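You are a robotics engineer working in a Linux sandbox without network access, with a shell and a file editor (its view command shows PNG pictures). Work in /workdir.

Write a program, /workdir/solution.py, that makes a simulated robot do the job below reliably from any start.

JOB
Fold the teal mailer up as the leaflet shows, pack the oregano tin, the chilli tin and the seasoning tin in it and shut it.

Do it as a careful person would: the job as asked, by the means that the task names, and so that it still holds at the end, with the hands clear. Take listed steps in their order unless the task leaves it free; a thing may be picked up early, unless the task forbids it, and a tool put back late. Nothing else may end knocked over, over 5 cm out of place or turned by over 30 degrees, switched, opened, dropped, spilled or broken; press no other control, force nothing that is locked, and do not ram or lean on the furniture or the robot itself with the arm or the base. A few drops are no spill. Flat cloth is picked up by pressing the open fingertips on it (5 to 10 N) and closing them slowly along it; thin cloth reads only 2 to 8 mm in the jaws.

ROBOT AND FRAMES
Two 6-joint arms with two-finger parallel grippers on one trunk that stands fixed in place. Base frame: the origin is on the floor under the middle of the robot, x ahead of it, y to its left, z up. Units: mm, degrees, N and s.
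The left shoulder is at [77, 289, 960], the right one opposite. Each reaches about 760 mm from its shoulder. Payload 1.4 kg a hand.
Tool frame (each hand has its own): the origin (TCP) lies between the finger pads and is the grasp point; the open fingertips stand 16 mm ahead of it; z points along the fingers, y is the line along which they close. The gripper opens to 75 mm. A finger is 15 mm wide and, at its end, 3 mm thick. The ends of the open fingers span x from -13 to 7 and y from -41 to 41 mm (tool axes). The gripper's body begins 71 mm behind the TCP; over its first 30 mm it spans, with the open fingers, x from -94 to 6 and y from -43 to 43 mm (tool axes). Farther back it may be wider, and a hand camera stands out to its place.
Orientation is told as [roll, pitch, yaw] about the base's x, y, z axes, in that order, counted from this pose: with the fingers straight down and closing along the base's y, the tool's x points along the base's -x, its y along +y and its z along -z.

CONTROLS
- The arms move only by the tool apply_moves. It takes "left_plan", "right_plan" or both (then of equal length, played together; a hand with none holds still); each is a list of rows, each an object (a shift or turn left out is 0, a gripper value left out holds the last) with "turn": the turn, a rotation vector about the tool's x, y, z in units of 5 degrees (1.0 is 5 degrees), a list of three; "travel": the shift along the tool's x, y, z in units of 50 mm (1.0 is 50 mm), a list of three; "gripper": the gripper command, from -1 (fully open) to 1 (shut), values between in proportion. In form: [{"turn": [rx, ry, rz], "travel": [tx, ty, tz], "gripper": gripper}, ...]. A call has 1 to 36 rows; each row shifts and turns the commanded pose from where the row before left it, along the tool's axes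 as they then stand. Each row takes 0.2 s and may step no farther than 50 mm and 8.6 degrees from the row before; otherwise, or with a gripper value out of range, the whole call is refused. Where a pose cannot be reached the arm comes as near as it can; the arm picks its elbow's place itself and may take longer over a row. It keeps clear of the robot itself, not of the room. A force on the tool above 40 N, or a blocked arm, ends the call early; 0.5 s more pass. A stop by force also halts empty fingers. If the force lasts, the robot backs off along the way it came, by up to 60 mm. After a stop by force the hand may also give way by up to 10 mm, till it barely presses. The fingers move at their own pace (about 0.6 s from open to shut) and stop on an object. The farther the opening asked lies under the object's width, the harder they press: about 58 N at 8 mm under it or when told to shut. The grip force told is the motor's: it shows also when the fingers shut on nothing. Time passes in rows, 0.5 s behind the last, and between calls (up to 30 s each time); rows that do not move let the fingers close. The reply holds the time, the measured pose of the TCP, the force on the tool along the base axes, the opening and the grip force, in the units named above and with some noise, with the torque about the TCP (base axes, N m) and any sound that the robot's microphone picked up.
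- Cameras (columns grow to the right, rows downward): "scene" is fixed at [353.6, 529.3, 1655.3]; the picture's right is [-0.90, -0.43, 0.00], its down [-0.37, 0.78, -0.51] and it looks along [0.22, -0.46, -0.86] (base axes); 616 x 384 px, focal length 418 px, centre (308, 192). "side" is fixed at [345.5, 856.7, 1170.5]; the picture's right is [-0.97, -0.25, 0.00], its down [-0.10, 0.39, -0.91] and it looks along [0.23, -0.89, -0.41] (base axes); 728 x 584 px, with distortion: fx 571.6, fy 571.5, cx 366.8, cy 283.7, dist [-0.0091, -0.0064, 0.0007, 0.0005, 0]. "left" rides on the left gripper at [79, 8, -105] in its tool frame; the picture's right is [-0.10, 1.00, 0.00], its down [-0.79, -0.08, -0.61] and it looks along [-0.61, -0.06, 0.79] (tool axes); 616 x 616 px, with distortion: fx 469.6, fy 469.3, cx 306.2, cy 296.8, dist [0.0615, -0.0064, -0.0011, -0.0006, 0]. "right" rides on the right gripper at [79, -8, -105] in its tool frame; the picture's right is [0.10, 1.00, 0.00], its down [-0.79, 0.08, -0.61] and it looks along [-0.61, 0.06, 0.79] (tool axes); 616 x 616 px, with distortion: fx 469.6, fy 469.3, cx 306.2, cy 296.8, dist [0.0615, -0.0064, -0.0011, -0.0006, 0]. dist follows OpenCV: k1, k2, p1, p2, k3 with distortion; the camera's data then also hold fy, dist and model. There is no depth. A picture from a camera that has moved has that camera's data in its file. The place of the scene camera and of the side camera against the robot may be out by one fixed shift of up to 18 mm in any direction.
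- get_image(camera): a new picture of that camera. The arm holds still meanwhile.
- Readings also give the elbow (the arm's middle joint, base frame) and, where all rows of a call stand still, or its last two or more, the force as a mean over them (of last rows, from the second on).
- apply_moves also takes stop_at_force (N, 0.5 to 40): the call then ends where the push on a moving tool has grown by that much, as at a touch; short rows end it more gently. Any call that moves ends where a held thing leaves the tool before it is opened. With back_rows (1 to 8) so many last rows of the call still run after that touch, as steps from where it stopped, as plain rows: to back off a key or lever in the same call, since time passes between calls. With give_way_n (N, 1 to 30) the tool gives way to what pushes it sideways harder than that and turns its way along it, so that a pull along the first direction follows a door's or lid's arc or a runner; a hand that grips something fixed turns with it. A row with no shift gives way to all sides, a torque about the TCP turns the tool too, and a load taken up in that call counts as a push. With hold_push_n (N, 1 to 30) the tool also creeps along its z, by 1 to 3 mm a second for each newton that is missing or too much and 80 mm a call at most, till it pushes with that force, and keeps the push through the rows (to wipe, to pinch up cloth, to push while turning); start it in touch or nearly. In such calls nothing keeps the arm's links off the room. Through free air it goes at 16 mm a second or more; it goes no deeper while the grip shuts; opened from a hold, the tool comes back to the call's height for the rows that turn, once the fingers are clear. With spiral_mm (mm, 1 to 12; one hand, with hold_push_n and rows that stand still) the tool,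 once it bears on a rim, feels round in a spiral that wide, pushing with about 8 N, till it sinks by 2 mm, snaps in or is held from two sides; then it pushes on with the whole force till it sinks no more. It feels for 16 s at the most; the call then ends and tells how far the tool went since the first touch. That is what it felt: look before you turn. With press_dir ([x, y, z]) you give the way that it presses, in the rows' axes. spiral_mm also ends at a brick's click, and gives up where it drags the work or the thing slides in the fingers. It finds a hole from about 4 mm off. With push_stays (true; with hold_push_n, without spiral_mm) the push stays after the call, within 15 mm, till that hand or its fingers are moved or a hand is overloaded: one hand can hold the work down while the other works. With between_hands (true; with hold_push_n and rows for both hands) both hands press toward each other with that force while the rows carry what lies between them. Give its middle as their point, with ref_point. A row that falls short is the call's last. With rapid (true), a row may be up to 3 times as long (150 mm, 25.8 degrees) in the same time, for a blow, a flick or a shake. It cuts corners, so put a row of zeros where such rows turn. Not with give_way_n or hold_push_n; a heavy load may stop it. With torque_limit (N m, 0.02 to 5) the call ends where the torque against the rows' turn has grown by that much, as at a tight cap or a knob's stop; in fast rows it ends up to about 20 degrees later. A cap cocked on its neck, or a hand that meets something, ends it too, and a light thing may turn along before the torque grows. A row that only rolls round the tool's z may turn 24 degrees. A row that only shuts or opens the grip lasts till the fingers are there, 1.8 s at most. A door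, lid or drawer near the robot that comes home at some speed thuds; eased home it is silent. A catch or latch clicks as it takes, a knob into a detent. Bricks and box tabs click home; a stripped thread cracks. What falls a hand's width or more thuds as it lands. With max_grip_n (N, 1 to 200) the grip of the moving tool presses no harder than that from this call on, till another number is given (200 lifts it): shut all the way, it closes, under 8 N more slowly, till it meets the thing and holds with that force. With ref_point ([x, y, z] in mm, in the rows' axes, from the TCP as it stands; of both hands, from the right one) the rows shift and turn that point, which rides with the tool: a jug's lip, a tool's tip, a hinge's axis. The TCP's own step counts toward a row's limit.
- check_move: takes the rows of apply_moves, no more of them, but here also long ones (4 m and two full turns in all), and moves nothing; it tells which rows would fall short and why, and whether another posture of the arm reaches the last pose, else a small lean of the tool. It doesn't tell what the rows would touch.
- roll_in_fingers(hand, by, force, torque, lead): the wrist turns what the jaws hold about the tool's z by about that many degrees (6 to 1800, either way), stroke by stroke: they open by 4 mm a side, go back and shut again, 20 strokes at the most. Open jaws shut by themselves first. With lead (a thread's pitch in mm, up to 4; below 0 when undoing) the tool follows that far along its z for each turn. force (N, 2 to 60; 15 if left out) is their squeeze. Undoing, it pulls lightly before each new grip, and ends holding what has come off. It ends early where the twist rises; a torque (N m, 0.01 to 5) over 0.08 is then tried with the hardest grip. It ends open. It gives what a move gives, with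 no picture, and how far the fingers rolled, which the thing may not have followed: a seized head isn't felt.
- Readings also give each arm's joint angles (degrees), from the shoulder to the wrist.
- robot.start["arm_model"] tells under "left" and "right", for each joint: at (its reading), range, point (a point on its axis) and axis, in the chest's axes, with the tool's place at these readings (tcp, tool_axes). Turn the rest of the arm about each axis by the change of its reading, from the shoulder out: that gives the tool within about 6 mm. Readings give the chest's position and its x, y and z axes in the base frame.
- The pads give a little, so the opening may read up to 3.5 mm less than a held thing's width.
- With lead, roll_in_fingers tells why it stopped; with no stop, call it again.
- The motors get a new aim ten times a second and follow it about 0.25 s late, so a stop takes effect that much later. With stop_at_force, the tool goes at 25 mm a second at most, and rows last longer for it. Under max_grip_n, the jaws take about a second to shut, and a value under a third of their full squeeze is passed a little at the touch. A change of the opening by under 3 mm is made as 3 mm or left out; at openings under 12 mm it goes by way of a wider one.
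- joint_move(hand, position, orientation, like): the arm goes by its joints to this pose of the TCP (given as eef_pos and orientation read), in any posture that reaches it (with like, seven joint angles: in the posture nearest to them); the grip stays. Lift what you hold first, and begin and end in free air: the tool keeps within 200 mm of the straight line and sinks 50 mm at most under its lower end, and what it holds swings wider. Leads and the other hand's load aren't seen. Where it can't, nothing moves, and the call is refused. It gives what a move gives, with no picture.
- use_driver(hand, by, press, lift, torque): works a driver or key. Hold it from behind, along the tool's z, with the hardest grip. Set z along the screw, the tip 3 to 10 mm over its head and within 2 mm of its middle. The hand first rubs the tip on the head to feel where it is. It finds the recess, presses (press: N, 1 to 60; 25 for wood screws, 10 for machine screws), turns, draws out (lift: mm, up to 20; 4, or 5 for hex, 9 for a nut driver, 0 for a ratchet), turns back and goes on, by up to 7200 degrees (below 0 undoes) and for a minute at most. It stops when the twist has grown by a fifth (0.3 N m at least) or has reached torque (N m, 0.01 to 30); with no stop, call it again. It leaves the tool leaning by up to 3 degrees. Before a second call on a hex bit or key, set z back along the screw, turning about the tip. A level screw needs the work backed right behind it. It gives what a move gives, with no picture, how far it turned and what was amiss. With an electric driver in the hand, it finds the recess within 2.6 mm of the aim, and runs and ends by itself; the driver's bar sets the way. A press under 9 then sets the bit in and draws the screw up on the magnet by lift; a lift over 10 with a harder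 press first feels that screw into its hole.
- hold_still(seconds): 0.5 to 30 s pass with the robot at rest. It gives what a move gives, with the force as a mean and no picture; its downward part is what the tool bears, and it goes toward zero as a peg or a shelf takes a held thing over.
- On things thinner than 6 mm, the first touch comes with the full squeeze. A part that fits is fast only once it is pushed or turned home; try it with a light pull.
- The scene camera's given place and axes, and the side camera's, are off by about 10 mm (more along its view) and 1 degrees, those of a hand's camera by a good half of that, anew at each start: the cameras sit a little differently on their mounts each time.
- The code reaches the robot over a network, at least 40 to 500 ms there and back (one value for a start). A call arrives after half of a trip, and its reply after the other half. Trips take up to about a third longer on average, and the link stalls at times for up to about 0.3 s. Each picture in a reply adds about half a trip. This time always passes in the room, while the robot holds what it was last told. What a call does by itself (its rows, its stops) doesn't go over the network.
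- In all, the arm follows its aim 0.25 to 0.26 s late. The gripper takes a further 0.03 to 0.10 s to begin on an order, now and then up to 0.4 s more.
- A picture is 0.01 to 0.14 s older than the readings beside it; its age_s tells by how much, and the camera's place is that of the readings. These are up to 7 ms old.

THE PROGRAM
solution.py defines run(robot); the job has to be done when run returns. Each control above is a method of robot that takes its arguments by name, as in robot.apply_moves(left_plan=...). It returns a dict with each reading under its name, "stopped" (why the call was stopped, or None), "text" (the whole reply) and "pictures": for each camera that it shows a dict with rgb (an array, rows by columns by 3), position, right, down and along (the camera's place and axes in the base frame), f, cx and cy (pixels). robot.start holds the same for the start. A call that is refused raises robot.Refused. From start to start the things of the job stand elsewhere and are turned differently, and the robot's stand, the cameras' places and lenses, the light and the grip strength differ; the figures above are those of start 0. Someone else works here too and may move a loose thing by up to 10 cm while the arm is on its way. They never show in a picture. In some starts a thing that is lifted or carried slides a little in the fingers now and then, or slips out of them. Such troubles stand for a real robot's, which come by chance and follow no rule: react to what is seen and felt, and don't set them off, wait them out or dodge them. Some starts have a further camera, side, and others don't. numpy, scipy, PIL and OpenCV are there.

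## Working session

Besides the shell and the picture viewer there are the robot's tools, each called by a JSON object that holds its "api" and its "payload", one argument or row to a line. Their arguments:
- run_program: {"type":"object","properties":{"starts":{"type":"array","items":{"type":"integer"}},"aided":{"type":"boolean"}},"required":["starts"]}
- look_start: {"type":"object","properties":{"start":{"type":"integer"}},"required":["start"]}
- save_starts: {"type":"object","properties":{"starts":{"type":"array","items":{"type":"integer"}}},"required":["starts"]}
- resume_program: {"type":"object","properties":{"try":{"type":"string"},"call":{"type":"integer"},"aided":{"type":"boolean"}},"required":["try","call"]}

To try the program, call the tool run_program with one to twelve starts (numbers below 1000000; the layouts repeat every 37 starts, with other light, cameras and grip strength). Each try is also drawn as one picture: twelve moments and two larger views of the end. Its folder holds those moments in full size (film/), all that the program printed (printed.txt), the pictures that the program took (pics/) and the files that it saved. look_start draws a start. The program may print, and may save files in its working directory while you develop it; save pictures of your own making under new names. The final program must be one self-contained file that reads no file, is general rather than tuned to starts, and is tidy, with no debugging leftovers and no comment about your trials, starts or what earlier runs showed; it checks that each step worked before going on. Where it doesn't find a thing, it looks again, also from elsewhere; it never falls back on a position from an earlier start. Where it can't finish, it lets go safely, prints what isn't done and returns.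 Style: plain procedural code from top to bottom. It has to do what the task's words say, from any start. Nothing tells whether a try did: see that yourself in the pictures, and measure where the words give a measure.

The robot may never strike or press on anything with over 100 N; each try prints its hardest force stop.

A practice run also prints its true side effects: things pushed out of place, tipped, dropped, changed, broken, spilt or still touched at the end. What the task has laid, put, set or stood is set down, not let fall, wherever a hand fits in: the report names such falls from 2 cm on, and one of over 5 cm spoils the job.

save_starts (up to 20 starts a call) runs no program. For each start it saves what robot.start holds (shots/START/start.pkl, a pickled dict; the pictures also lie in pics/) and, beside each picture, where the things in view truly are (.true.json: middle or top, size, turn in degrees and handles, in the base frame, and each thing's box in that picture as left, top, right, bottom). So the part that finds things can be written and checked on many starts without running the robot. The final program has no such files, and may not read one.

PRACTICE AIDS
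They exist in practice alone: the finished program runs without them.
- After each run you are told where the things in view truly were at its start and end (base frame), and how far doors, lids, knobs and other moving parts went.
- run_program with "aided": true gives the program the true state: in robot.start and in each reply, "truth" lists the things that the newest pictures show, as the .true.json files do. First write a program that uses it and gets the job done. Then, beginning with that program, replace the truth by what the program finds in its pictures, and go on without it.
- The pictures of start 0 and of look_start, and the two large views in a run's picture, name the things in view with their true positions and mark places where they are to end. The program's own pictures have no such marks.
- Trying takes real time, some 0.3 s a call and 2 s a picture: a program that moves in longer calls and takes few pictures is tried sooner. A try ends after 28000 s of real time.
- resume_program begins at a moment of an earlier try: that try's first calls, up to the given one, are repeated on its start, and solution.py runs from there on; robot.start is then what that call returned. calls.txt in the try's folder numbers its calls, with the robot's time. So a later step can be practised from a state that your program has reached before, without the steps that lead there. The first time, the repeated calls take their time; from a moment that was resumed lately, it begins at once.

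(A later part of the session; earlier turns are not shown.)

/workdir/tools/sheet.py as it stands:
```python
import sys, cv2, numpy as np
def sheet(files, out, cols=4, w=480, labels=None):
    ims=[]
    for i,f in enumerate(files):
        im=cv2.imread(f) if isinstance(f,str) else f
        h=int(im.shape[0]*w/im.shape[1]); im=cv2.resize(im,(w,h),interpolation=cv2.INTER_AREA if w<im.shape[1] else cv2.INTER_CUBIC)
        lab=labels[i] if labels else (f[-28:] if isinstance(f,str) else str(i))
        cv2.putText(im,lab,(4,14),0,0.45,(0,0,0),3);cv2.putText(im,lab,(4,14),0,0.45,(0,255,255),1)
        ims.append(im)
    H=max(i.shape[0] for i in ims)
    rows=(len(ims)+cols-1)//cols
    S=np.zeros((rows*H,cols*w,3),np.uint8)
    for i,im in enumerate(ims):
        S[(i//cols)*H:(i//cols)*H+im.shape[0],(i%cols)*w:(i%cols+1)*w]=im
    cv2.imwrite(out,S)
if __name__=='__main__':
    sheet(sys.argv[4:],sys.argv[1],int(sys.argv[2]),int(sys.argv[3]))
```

View /workdir/view/a.png

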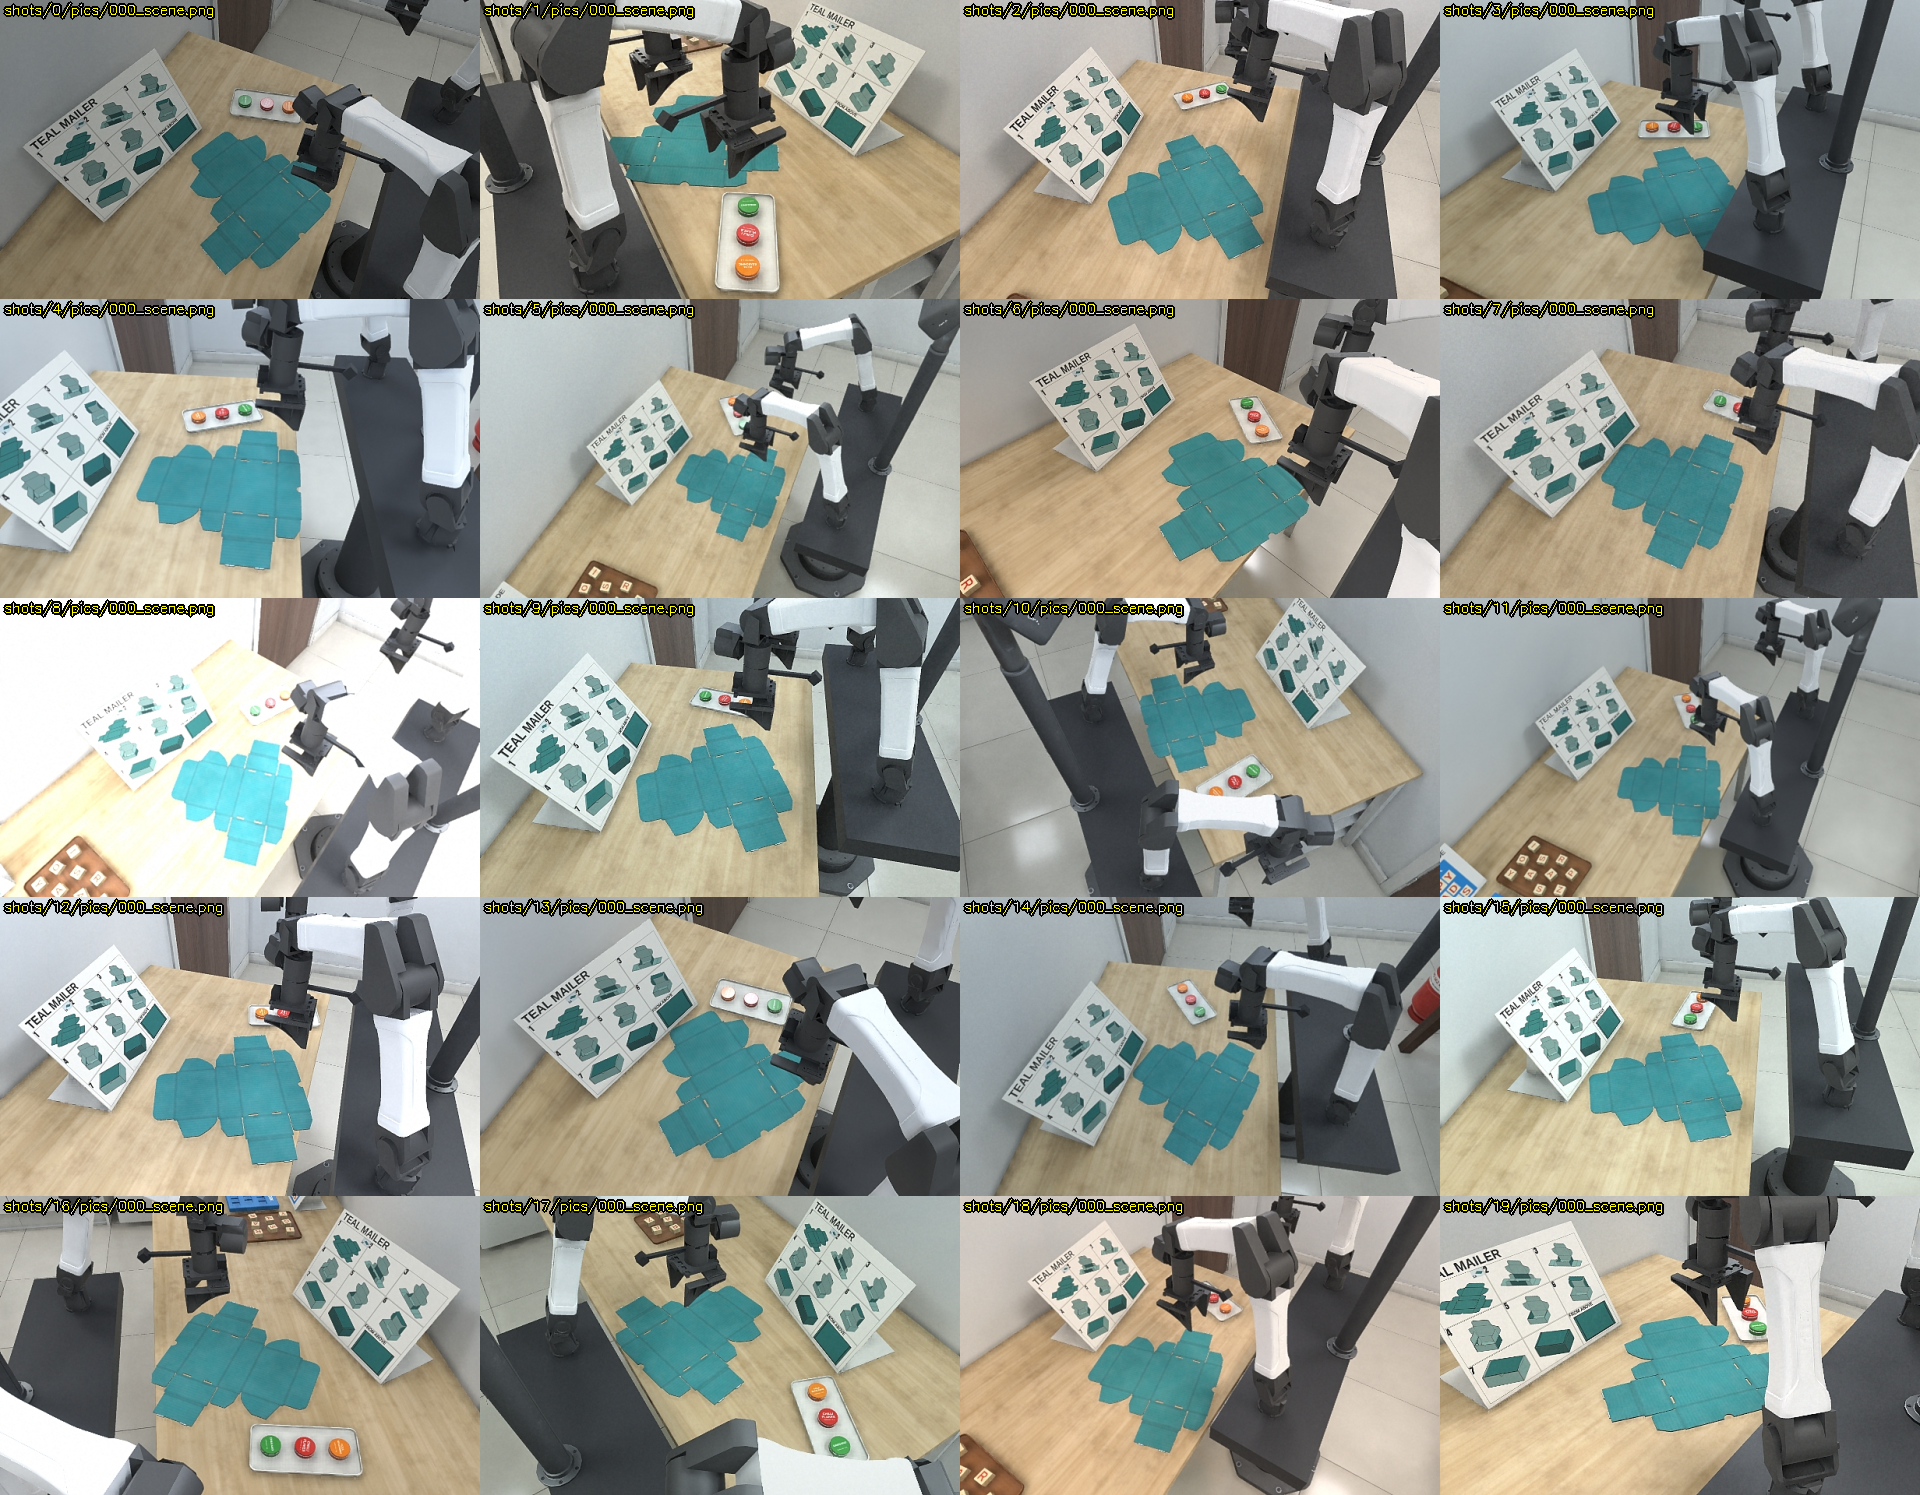

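```bash
cd /workdir; python3 tools/sheet.py view/a.png 4 480 $(for i in $(seq 20 36); do echo shots/$i/pics/000_scene.png; done); python3 tools/sheet.py view/b.png 5 390 $(for i in $(seq 0 19); do echo shots/$i/pics/000_side.png; done)
python3 - <<'EOF'
import json,pickle,glob,numpy as np
from collections import defaultdict
acc=defaultdict(lambda: defaultdict(list))
for i in range(37):
    T={}
    for f in glob.glob(f'shots/{i}/pics/*.true.json'):
        for t in json.load(open(f))['things']: T[t['name']]=t
    m=T.get('teal mailer')
    # refine yaw
    a=np.radians(m['yaw']);R=np.array([[np.cos(a),np.sin(a),0],[-np.sin(a),np.cos(a),0],[0,0,1]])
    c=np.array(m['centre']);c[2]=740
    for n,t in T.items():
        if 'teal' in n:
            for k in('centre','pivot','top'):
                if k in t: acc[n][k].append(R@(np.array(t[k])-c))
            for j,h in enumerate(t.get('handles',[])): acc[n]['h%d'%j].append(R@(np.array(h)-c))
            if 'axis' in t: acc[n]['axis'].append(R@np.array(t['axis'])); acc[n]['so'].append(t['shut_open']); acc[n]['now'].append(t['now'])
        elif 'tray' in n and i<5: print(t)
for n in sorted(acc):
    print(n,len(list(acc[n].values())[0]),{k:np.round(np.mean(v,0),1).tolist() for k,v in acc[n].items()})
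EOF
```

```text
{'name': 'narrow packing tray', 'centre': [358.0, -267.0, 745.0], 'size': [120.0, 250.0, 11.0], 'yaw': 149.0, 'tilt': 0, 'foot_top_z': [740.0, 751.0], 'box': [-18, 194, 94, 339]}
{'name': 'narrow packing tray', 'centre': [533.0, -267.0, 745.0], 'size': [120.0, 250.0, 11.0], 'yaw': -47.0, 'tilt': 0, 'foot_top_z': [740.0, 751.0], 'box': [-18, 299, 96, 404]}
{'name': 'narrow packing tray', 'centre': [535.0, -185.0, 745.0], 'size': [120.0, 250.0, 11.0], 'yaw': -68.0, 'tilt': 0, 'foot_top_z': [740.0, 751.0], 'box': [-18, 211, 115, 393]}
teal mailer 37 {'centre': [0.0, 0.0, 1.0]}
teal mailer back wall 37 {'centre': [0.1, 90.7, 1.0], 'pivot': [-0.0, 59.0, 1.0], 'axis': [1.0, -0.0, 0.0], 'so': [90.0, 0.0], 'now': 0.0}
teal mailer front wall 36 {'centre': [-0.0, -90.2, 1.0], 'pivot': [0.1, -59.0, 1.0], 'axis': [-1.0, 0.0, 0.0], 'so': [90.0, 0.0], 'now': 0.0}
teal mailer inside 37 {'top': [0.0, 4.0, 3.0]}
teal mailer left back ear 18 {'centre': [-121.2, 89.3, 1.0], 'pivot': [-95.0, 91.3, 1.0], 'h0': [-142.0, 85.2, 1.0], 'axis': [0.0, 1.0, 0.0], 'so': [90.0, 0.0], 'now': 0.0}
teal mailer left front ear 33 {'centre': [-121.1, -89.1, 1.0], 'pivot': [-94.8, -91.2, 1.0], 'h0': [-141.9, -85.3, 1.0], 'axis': [0.0, 1.0, 0.0], 'so': [90.0, 0.0], 'now': 0.0}
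teal mailer left inner wall 12 {'centre': [-199.3, 0.4, 1.0], 'pivot': [-168.0, 0.3, 1.0], 'h0': [-222.5, 0.4, 1.0], 'axis': [0.0, 1.0, 0.0], 'so': [90.0, 0.0], 'now': 0.0}
teal mailer left lid wing 3 {'centre': [-110.8, 180.0, 1.0], 'pivot': [-87.3, 177.6, 1.0], 'h0': [-133.4, 191.8, 1.0], 'axis': [-0.0, 1.0, 0.0], 'so': [90.0, 0.0], 'now': 0.0}
teal mailer left outer wall 36 {'centre': [-130.0, 0.0, 1.0], 'pivot': [-98.3, 0.1, 1.0], 'axis': [0.0, 1.0, 0.0], 'so': [90.0, 0.0], 'now': 0.0}
teal mailer left wall top 28 {'centre': [-164.8, 0.0, 1.0], 'pivot': [-161.2, 0.0, 1.0], 'axis': [0.0, 1.0, 0.0], 'so': [90.0, 0.0], 'now': 0.0}
teal mailer lid 7 {'centre': [0.0, 179.4, 1.0], 'pivot': [0.0, 122.0, 1.0], 'axis': [1.0, 0.0, 0.0], 'so': [90.0, 0.0], 'now': 0.0}
teal mailer right back ear 32 {'centre': [121.2, 89.2, 1.0], 'pivot': [94.9, 91.1, 1.0], 'h0': [141.8, 85.2, 1.0], 'axis': [-0.0, -1.0, 0.0], 'so': [90.0, 0.0], 'now': 0.0}
teal mailer right front ear 36 {'centre': [121.3, -89.2, 1.0], 'pivot': [95.0, -91.2, 1.0], 'h0': [142.0, -85.3, 1.0], 'axis': [-0.0, -1.0, 0.0], 'so': [90.0, 0.0], 'now': 0.0}
teal mailer right inner wall 31 {'centre': [199.3, 0.0, 1.0], 'pivot': [168.1, 0.0, 1.0], 'h0': [222.4, 0.1, 1.0], 'axis': [-0.0, -1.0, 0.0], 'so': [90.0, 0.0], 'now': 0.0}
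teal mailer right lid wing 12 {'centre': [110.4, 180.1, 1.0], 'pivot': [86.9, 177.9, 1.0], 'h0': [133.1, 192.2, 1.0], 'axis': [0.0, -1.0, 0.0], 'so': [90.0, 0.0], 'now': 0.0}
teal mailer right outer wall 37 {'centre': [130.1, 0.0, 1.0], 'pivot': [98.4, 0.1, 1.0], 'axis': [-0.0, -1.0, 0.0], 'so': [90.0, 0.0], 'now': 0.0}
teal mailer right wall top 34 {'centre': [164.9, -0.0, 1.0], 'pivot': [161.4, -0.0, 1.0], 'axis': [-0.0, -1.0, 0.0], 'so': [90.0, 0.0], 'now': 0.0}
teal mailer tuck flap 1 {'centre': [-0.8, 264.5, 1.0], 'pivot': [-0.9, 236.2, 1.0], 'h0': [-0.6, 284.7, 1.0], 'axis': [1.0, 0.0, 0.0], 'so': [90.0, 0.0], 'now': 0.0}
```

View /workdir/view/a.png

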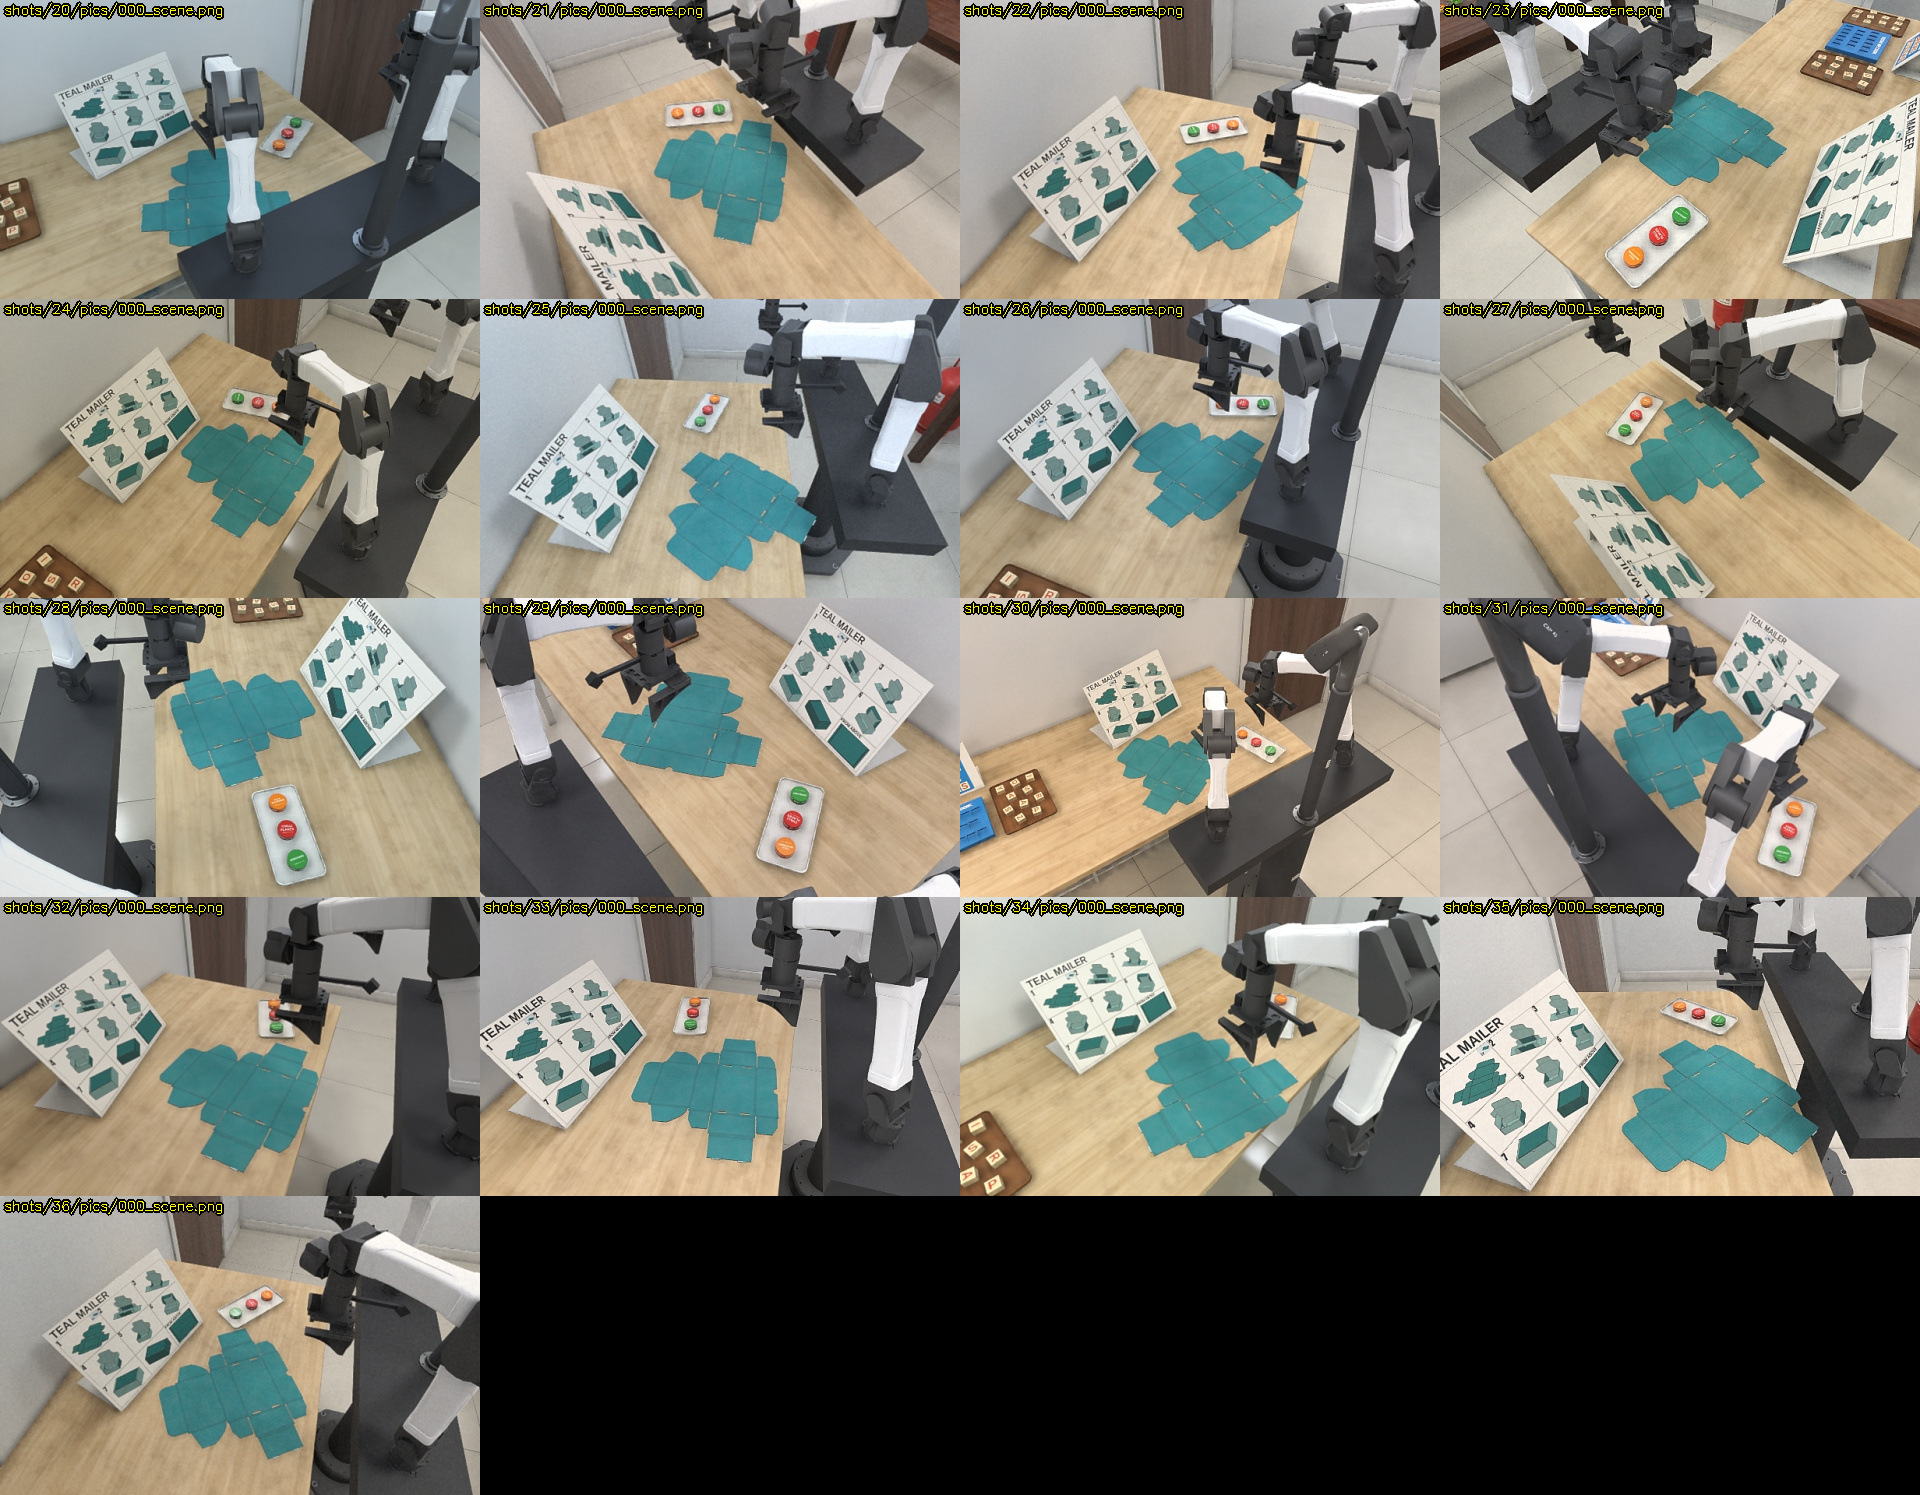

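View /workdir/view/b.png

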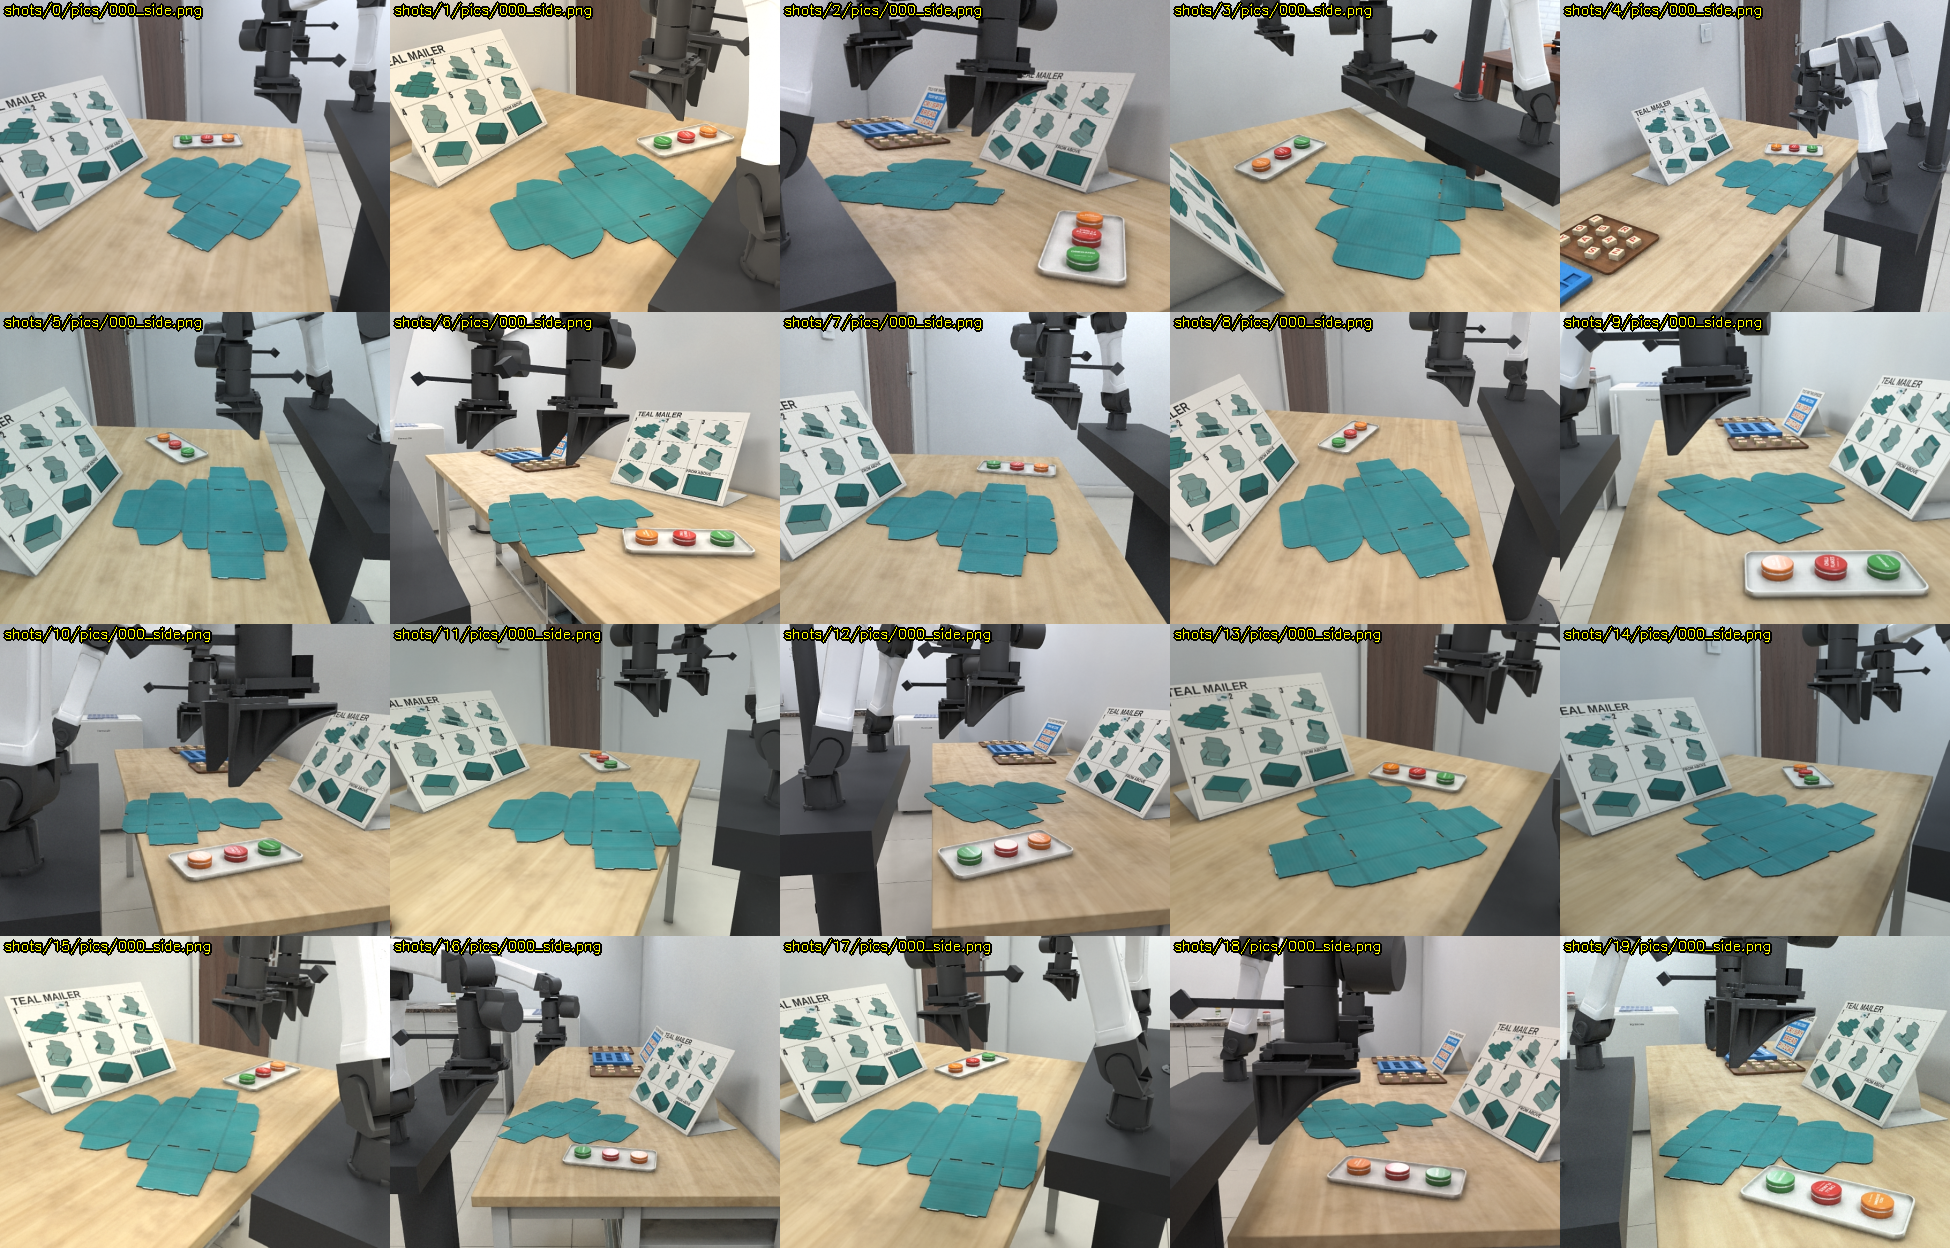

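```bash
cd /workdir; python3 - <<'EOF'
import cv2,numpy as np
a=cv2.imread('shots/13/pics/000_side.png');print(a.shape)
b=cv2.imread('shots/15/pics/000_side.png')
c=cv2.imread('shots/9/pics/000_scene.png')
cv2.imwrite('view/a.png',np.hstack([cv2.resize(a[130:400,0:360],None,fx=2.7,fy=2.7,interpolation=cv2.INTER_CUBIC),cv2.resize(b[80:350,0:360],None,fx=2.7,fy=2.7,interpolation=cv2.INTER_CUBIC)]))
EOF
```

```text
(584, 728, 3)
```

View /workdir/view/a.png

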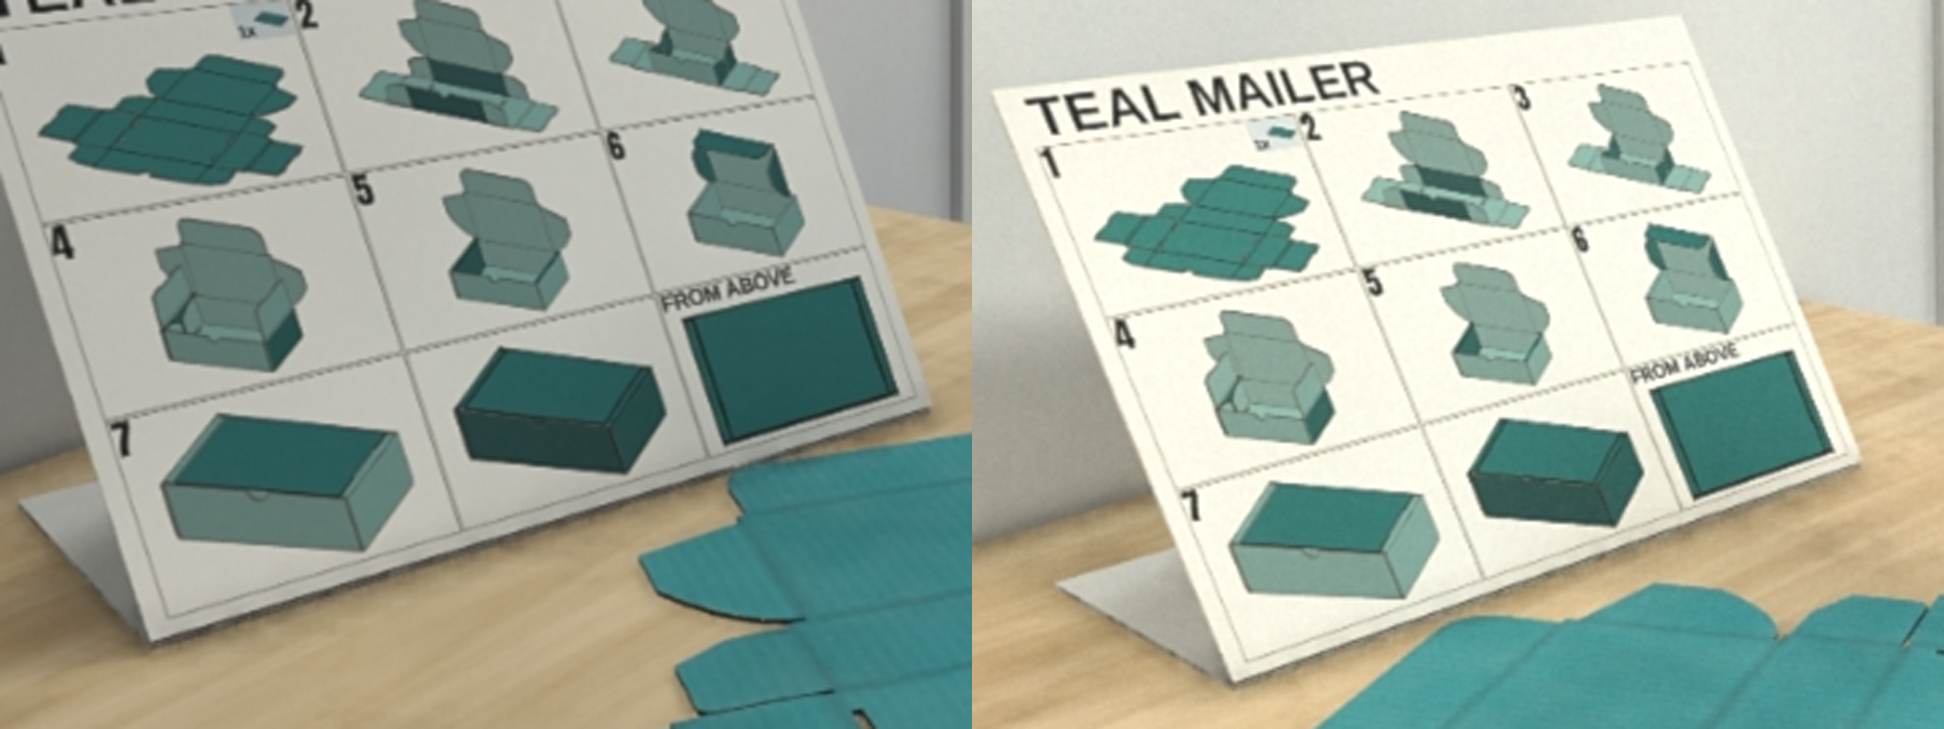

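```bash
cd /workdir; mkdir -p exp; cat > exp/lib0.py <<'EOF'
import numpy as np, cv2, json, pickle, time, os
from scipy.spatial.transform import Rotation as Rot
np.set_printoptions(precision=1, suppress=True, linewidth=200)
R0 = np.diag([-1., 1., -1.])
def rpy(o): return Rot.from_euler('xyz', o, degrees=True).as_matrix() @ R0
def pose_of(r, h): return np.array(r[h+'_eef_pos'], float), rpy(r[h+'_orientation'])
def rows_to(p, R, p1, R1, step=30., dstep=7., n=None, g=None):
    rv = Rot.from_matrix(R.T @ R1).as_rotvec()
    n = n or max(1, int(np.ceil(max(np.linalg.norm(p1-p)/step, np.degrees(np.linalg.norm(rv))/dstep))))
    rows = []
    Rk = R
    for k in range(n):
        row = {'travel': (Rk.T @ (p1-p)/n/50).tolist(), 'turn': (np.degrees(rv)/n/5).tolist()}
        if g is not None: row['gripper'] = g
        rows.append(row)
        Rk = Rk @ Rot.from_rotvec(rv/n).as_matrix()
    return rows
EOF
cat > exp/e1.py <<'EOF'
def run(robot):
    print(os.getcwd(), os.listdir('.'), [a for a in dir(robot) if a[0]!='_'])
    r = robot.start
    cmd = {h: pose_of(r, h) for h in ('left', 'right')}
    def go(h, p, o, **k):
        t=time.time()
        p = np.array(p, float); R = rpy(o)
        r = robot.apply_moves(**{h+'_plan': rows_to(*cmd[h], p, R, **k)})
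        cmd[h] = (p, R)
        print('go', h, p, o, '->', r[h+'_eef_pos'], r[h+'_orientation'], r[h+'_force'], r['time'], r['stopped'], list(r['pictures']), round(time.time()-t,2))
        return r
    def pic(c):
        t=time.time()
        r = robot.get_image(camera=c)
        print('pic', c, r.get('time'), round(time.time()-t,2), list(r), [t['name'] for t in r.get('truth',[])])
        return r
    r = go('left', [411,109,1000], [0,0,0])
    print(r['text']); print(list(r))
    r = pic('left'); print(r['text'])
    r = go('left', [480,109,1060], [0,25,0]); pic('left')
    for i in range(3):
        r = robot.apply_moves(left_plan=[{}]); print('still', r['left_eef_pos'], r['left_orientation'], r['time'])
    r = go('left', [440,109,950], [0,35,0]); pic('left')
    r = go('left', [480,200,950], [0,-35,0]); pic('left')
    r = go('left', [400,100,900], [0,0,0]); pic('left')
    r = go('right', [400,-130,900], [50,0,90*0]); pic('right'); pic('left'); pic('side'); pic('scene')
    r = robot.check_move(left_plan=[{'travel':[-12,0,0]}]); print(r)
EOF
cat exp/lib0.py exp/e1.py > solution.py
```

```text
(no output)
```

{"api": "run_program", "payload": {
  "starts": [4],
  "aided": true
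}}

```text
start 4: the program ran to its end; ended at 20 s after 19 calls; force stops 0; side effects: none; picture: runs/003_start4/film.png
truly, at the start (base frame, mm): teal mailer middle [411.0, 109.0, 741.0], turned -91.0 degrees; oregano tin middle [463.0, -213.0, 753.0], turned -61.0 degrees; teal mailer inside top [415.0, 109.0, 743.0], turned -91.0 degrees; chilli tin middle [535.0, -185.0, 753.0], turned -78.0 degrees; seasoning tin middle [608.0, -156.0, 753.0], turned -64.0 degrees; teal mailer front wall middle [321.0, 110.0, 741.0], turned to 0.0 degrees (shut 90.0, open 0.0); teal mailer right front ear middle [321.0, -11.0, 741.0], turned to -0.0 degrees (shut 90.0, open 0.0); teal mailer right outer wall middle [410.0, -21.0, 741.0], turned to -0.0 degrees (shut 90.0, open 0.0); teal mailer right inner wall middle [409.0, -90.0, 741.0], turned to 0.0 degrees (shut 90.0, open 0.0); teal mailer left front ear middle [324.0, 232.0, 741.0], turned to -0.0 degrees (shut 90.0, open 0.0); teal mailer right wall top middle [409.0, -55.0, 741.0], turned to 0.0 degrees (shut 90.0, open 0.0); narrow packing tray middle [535.0, -185.0, 745.0], turned -68.0 degrees; teal mailer back wall middle [502.0, 108.0, 741.0], turned to -0.0 degrees (shut 90.0, open 0.0); teal mailer left outer wall middle [413.0, 239.0, 741.0], turned to -0.0 degrees (shut 90.0, open 0.0); teal mailer right back ear middle [499.0, -13.0, 741.0], turned to 0.0 degrees (shut 90.0, open 0.0); teal mailer left wall top middle [413.0, 274.0, 741.0], turned to 0.0 degrees (shut 90.0, open 0.0)
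truly, at the end (base frame, mm): teal mailer middle [411.0, 109.0, 741.0], turned -91.0 degrees; oregano tin middle [463.0, -213.0, 753.0], turned -61.0 degrees; teal mailer inside top [415.0, 109.0, 743.0], turned -91.0 degrees; chilli tin middle [535.0, -185.0, 753.0], turned -78.0 degrees; seasoning tin middle [608.0, -156.0, 753.0], turned -64.0 degrees; teal mailer front wall middle [321.0, 110.0, 741.0], turned to 0.0 degrees (shut 90.0, open 0.0); teal mailer right outer wall middle [410.0, -21.0, 741.0], turned to -0.0 degrees (shut 90.0, open 0.0); teal mailer back wall middle [502.0, 108.0, 741.0], turned to -0.0 degrees (shut 90.0, open 0.0); teal mailer right front ear middle [321.0, -11.0, 741.0], turned to -0.0 degrees (shut 90.0, open 0.0); teal mailer right inner wall middle [409.0, -90.0, 741.0], turned to 0.0 degrees (shut 90.0, open 0.0); teal mailer right wall top middle [409.0, -55.0, 741.0], turned to 0.0 degrees (shut 90.0, open 0.0); teal mailer left outer wall middle [413.0, 239.0, 741.0], turned to -0.0 degrees (shut 90.0, open 0.0); teal mailer left front ear middle [324.0, 232.0, 741.0], turned to -0.0 degrees (shut 90.0, open 0.0); teal mailer right back ear middle [499.0, -13.0, 741.0], turned to 0.0 degrees (shut 90.0, open 0.0); teal mailer left back ear middle [502.0, 230.0, 741.0], turned to 0.0 degrees (shut 90.0, open 0.0); teal mailer left wall top middle [413.0, 274.0, 741.0], turned to 0.0 degrees (shut 90.0, open 0.0)
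truly, parts that move: teal mailer front wall turns from 90 (shut) to 0 (open) degrees: 0 at the start, 0 to 0 on the way, 0 at the end; teal mailer right front ear turns from 90 (shut) to 0 (open) degrees: -0 at the start, -0 to -0 on the way, -0 at the end; teal mailer right outer wall turns from 90 (shut) to 0 (open) degrees: -0 at the start, -0 to -0 on the way, -0 at the end; teal mailer right inner wall turns from 90 (shut) to 0 (open) degrees: 0 at the start, 0 to 0 on the way, 0 at the end; teal mailer left front ear turns from 90 (shut) to 0 (open) degrees: -0 at the start, -0 to -0 on the way, -0 at the end; teal mailer right wall top turns from 90 (shut) to 0 (open) degrees: 0 at the start, 0 to 0 on the way, 0 at the end; teal mailer back wall turns from 90 (shut) to 0 (open) degrees: -0 at the start, -0 to -0 on the way, -0 at the end; teal mailer left outer wall turns from 90 (shut) to 0 (open) degrees: -0 at the start, -0 to -0 on the way, -0 at the end
 753.0], 'size': [47.0, 47.0, 18.0], 'yaw': -78.0, 'tilt': 0, 'foot_top_z': [744.0, 762.0]}, {'name': 'seasoning tin', 'centre': [608.0, -156.0, 753.0], 'size': [47.0, 47.0, 18.0], 'yaw': -64.0, 'tilt': 0, 'foot_top_z': [744.0, 762.0]}, {'name': 'teal mailer front wall', 'centre': [321.0, 110.0, 741.0], 'moves': 'turns', 'axis': [0.01, 1.0, 0.0], 'pivot': [352.0, 110.0, 741.0], 'now': 0.0, 'shut_open': [90.0, 0.0]}, {'name': 'teal mailer right outer wall', 'centre': [410.0, -21.0, 741.0], 'moves': 'turns', 'axis': [-1.0, 0.01, 0.0], 'pivot': [410.0, 11.0, 741.0], 'now': -0.0, 'shut_open': [90.0, 0.0]}, {'name': 'teal mailer back wall', 'centre': [502.0, 108.0, 741.0], 'moves': 'turns', 'axis': [-0.01, -1.0, 0.0], 'pivot': [470.0, 109.0, 741.0], 'now': -0.0, 'shut_open': [90.0, 0.0]}, {'name': 'teal mailer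 right front ear', 'centre': [321.0, -11.0, 741.0], 'handles': [[324.0, -32.0, 741.0]], 'moves': 'turns', 'axis': [-1.0, 0.01, 0.0], 'pivot': [319.0, 16.0, 741.0], 'now': -0.0, 'shut_open': [90.0, 0.0]}, {'name': 'teal mailer right inner wall', 'centre': [409.0, -90.0, 741.0], 'handles': [[409.0, -113.0, 741.0]], 'moves': 'turns', 'axis': [-1.0, 0.01, 0.0], 'pivot': [409.0, -59.0, 741.0], 'now': 0.0, 'shut_open': [90.0, 0.0]}, {'name': 'teal mailer right wall top', 'centre': [409.0, -55.0, 741.0], 'moves': 'turns', 'axis': [-1.0, 0.01, 0.0], 'pivot': [409.0, -52.0, 741.0], 'now': 0.0, 'shut_open': [90.0, 0.0]}, {'name': 'teal mailer left outer wall', 'centre': [413.0, 239.0, 741.0], 'moves': 'turns', 'axis': [1.0, -0.01, 0.0], 'pivot': [412.0, 208.0, 741.0], 'now': -0.0, 'shut_open': [90.0, 0.0]}, {'name': 'teal mailer left front ear', 'centre': [324.0, 232.0, 741.0], 'handles': [[328.0, 252.0, 741.0]], 'moves': 'turns', 'axis': [1.0, -0.01, 0.0], 'pivot': [321.0, 205.0, 741.0], 'now': -0.0, 'shut_open': [90.0, 0.0]}, {'name': 'teal mailer right back ear', 'centre': [499.0, -13.0, 741.0], 'handles': [[495.0, -33.0, 741.0]], 'moves': 'turns', 'axis': [-1.0, 0.01, 0.0], 'pivot': [501.0, 13.0, 741.0], 'now': 0.0, 'shut_open': [90.0, 0.0]}, {'name': 'teal mailer left back ear', 'centre': [502.0, 230.0, 741.0], 'handles': [[498.0, 250.0, 741.0]], 'moves': 'turns', 'axis': [1.0, -0.01, 0.0], 'pivot': [504.0, 203.0, 741.0], 'now': 0.0, 'shut_open': [90.0, 0.0]}, {'name': 'teal mailer left wall top', 'centre': [413.0, 274.0, 741.0], 'moves': 'turns', 'axis': [1.0, -0.01, 0.0], 'pivot': [413.0, 271.0, 741.0], 'now': 0.0, 'shut_open': [90.0, 0.0]}], 'pictures': {}}
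```

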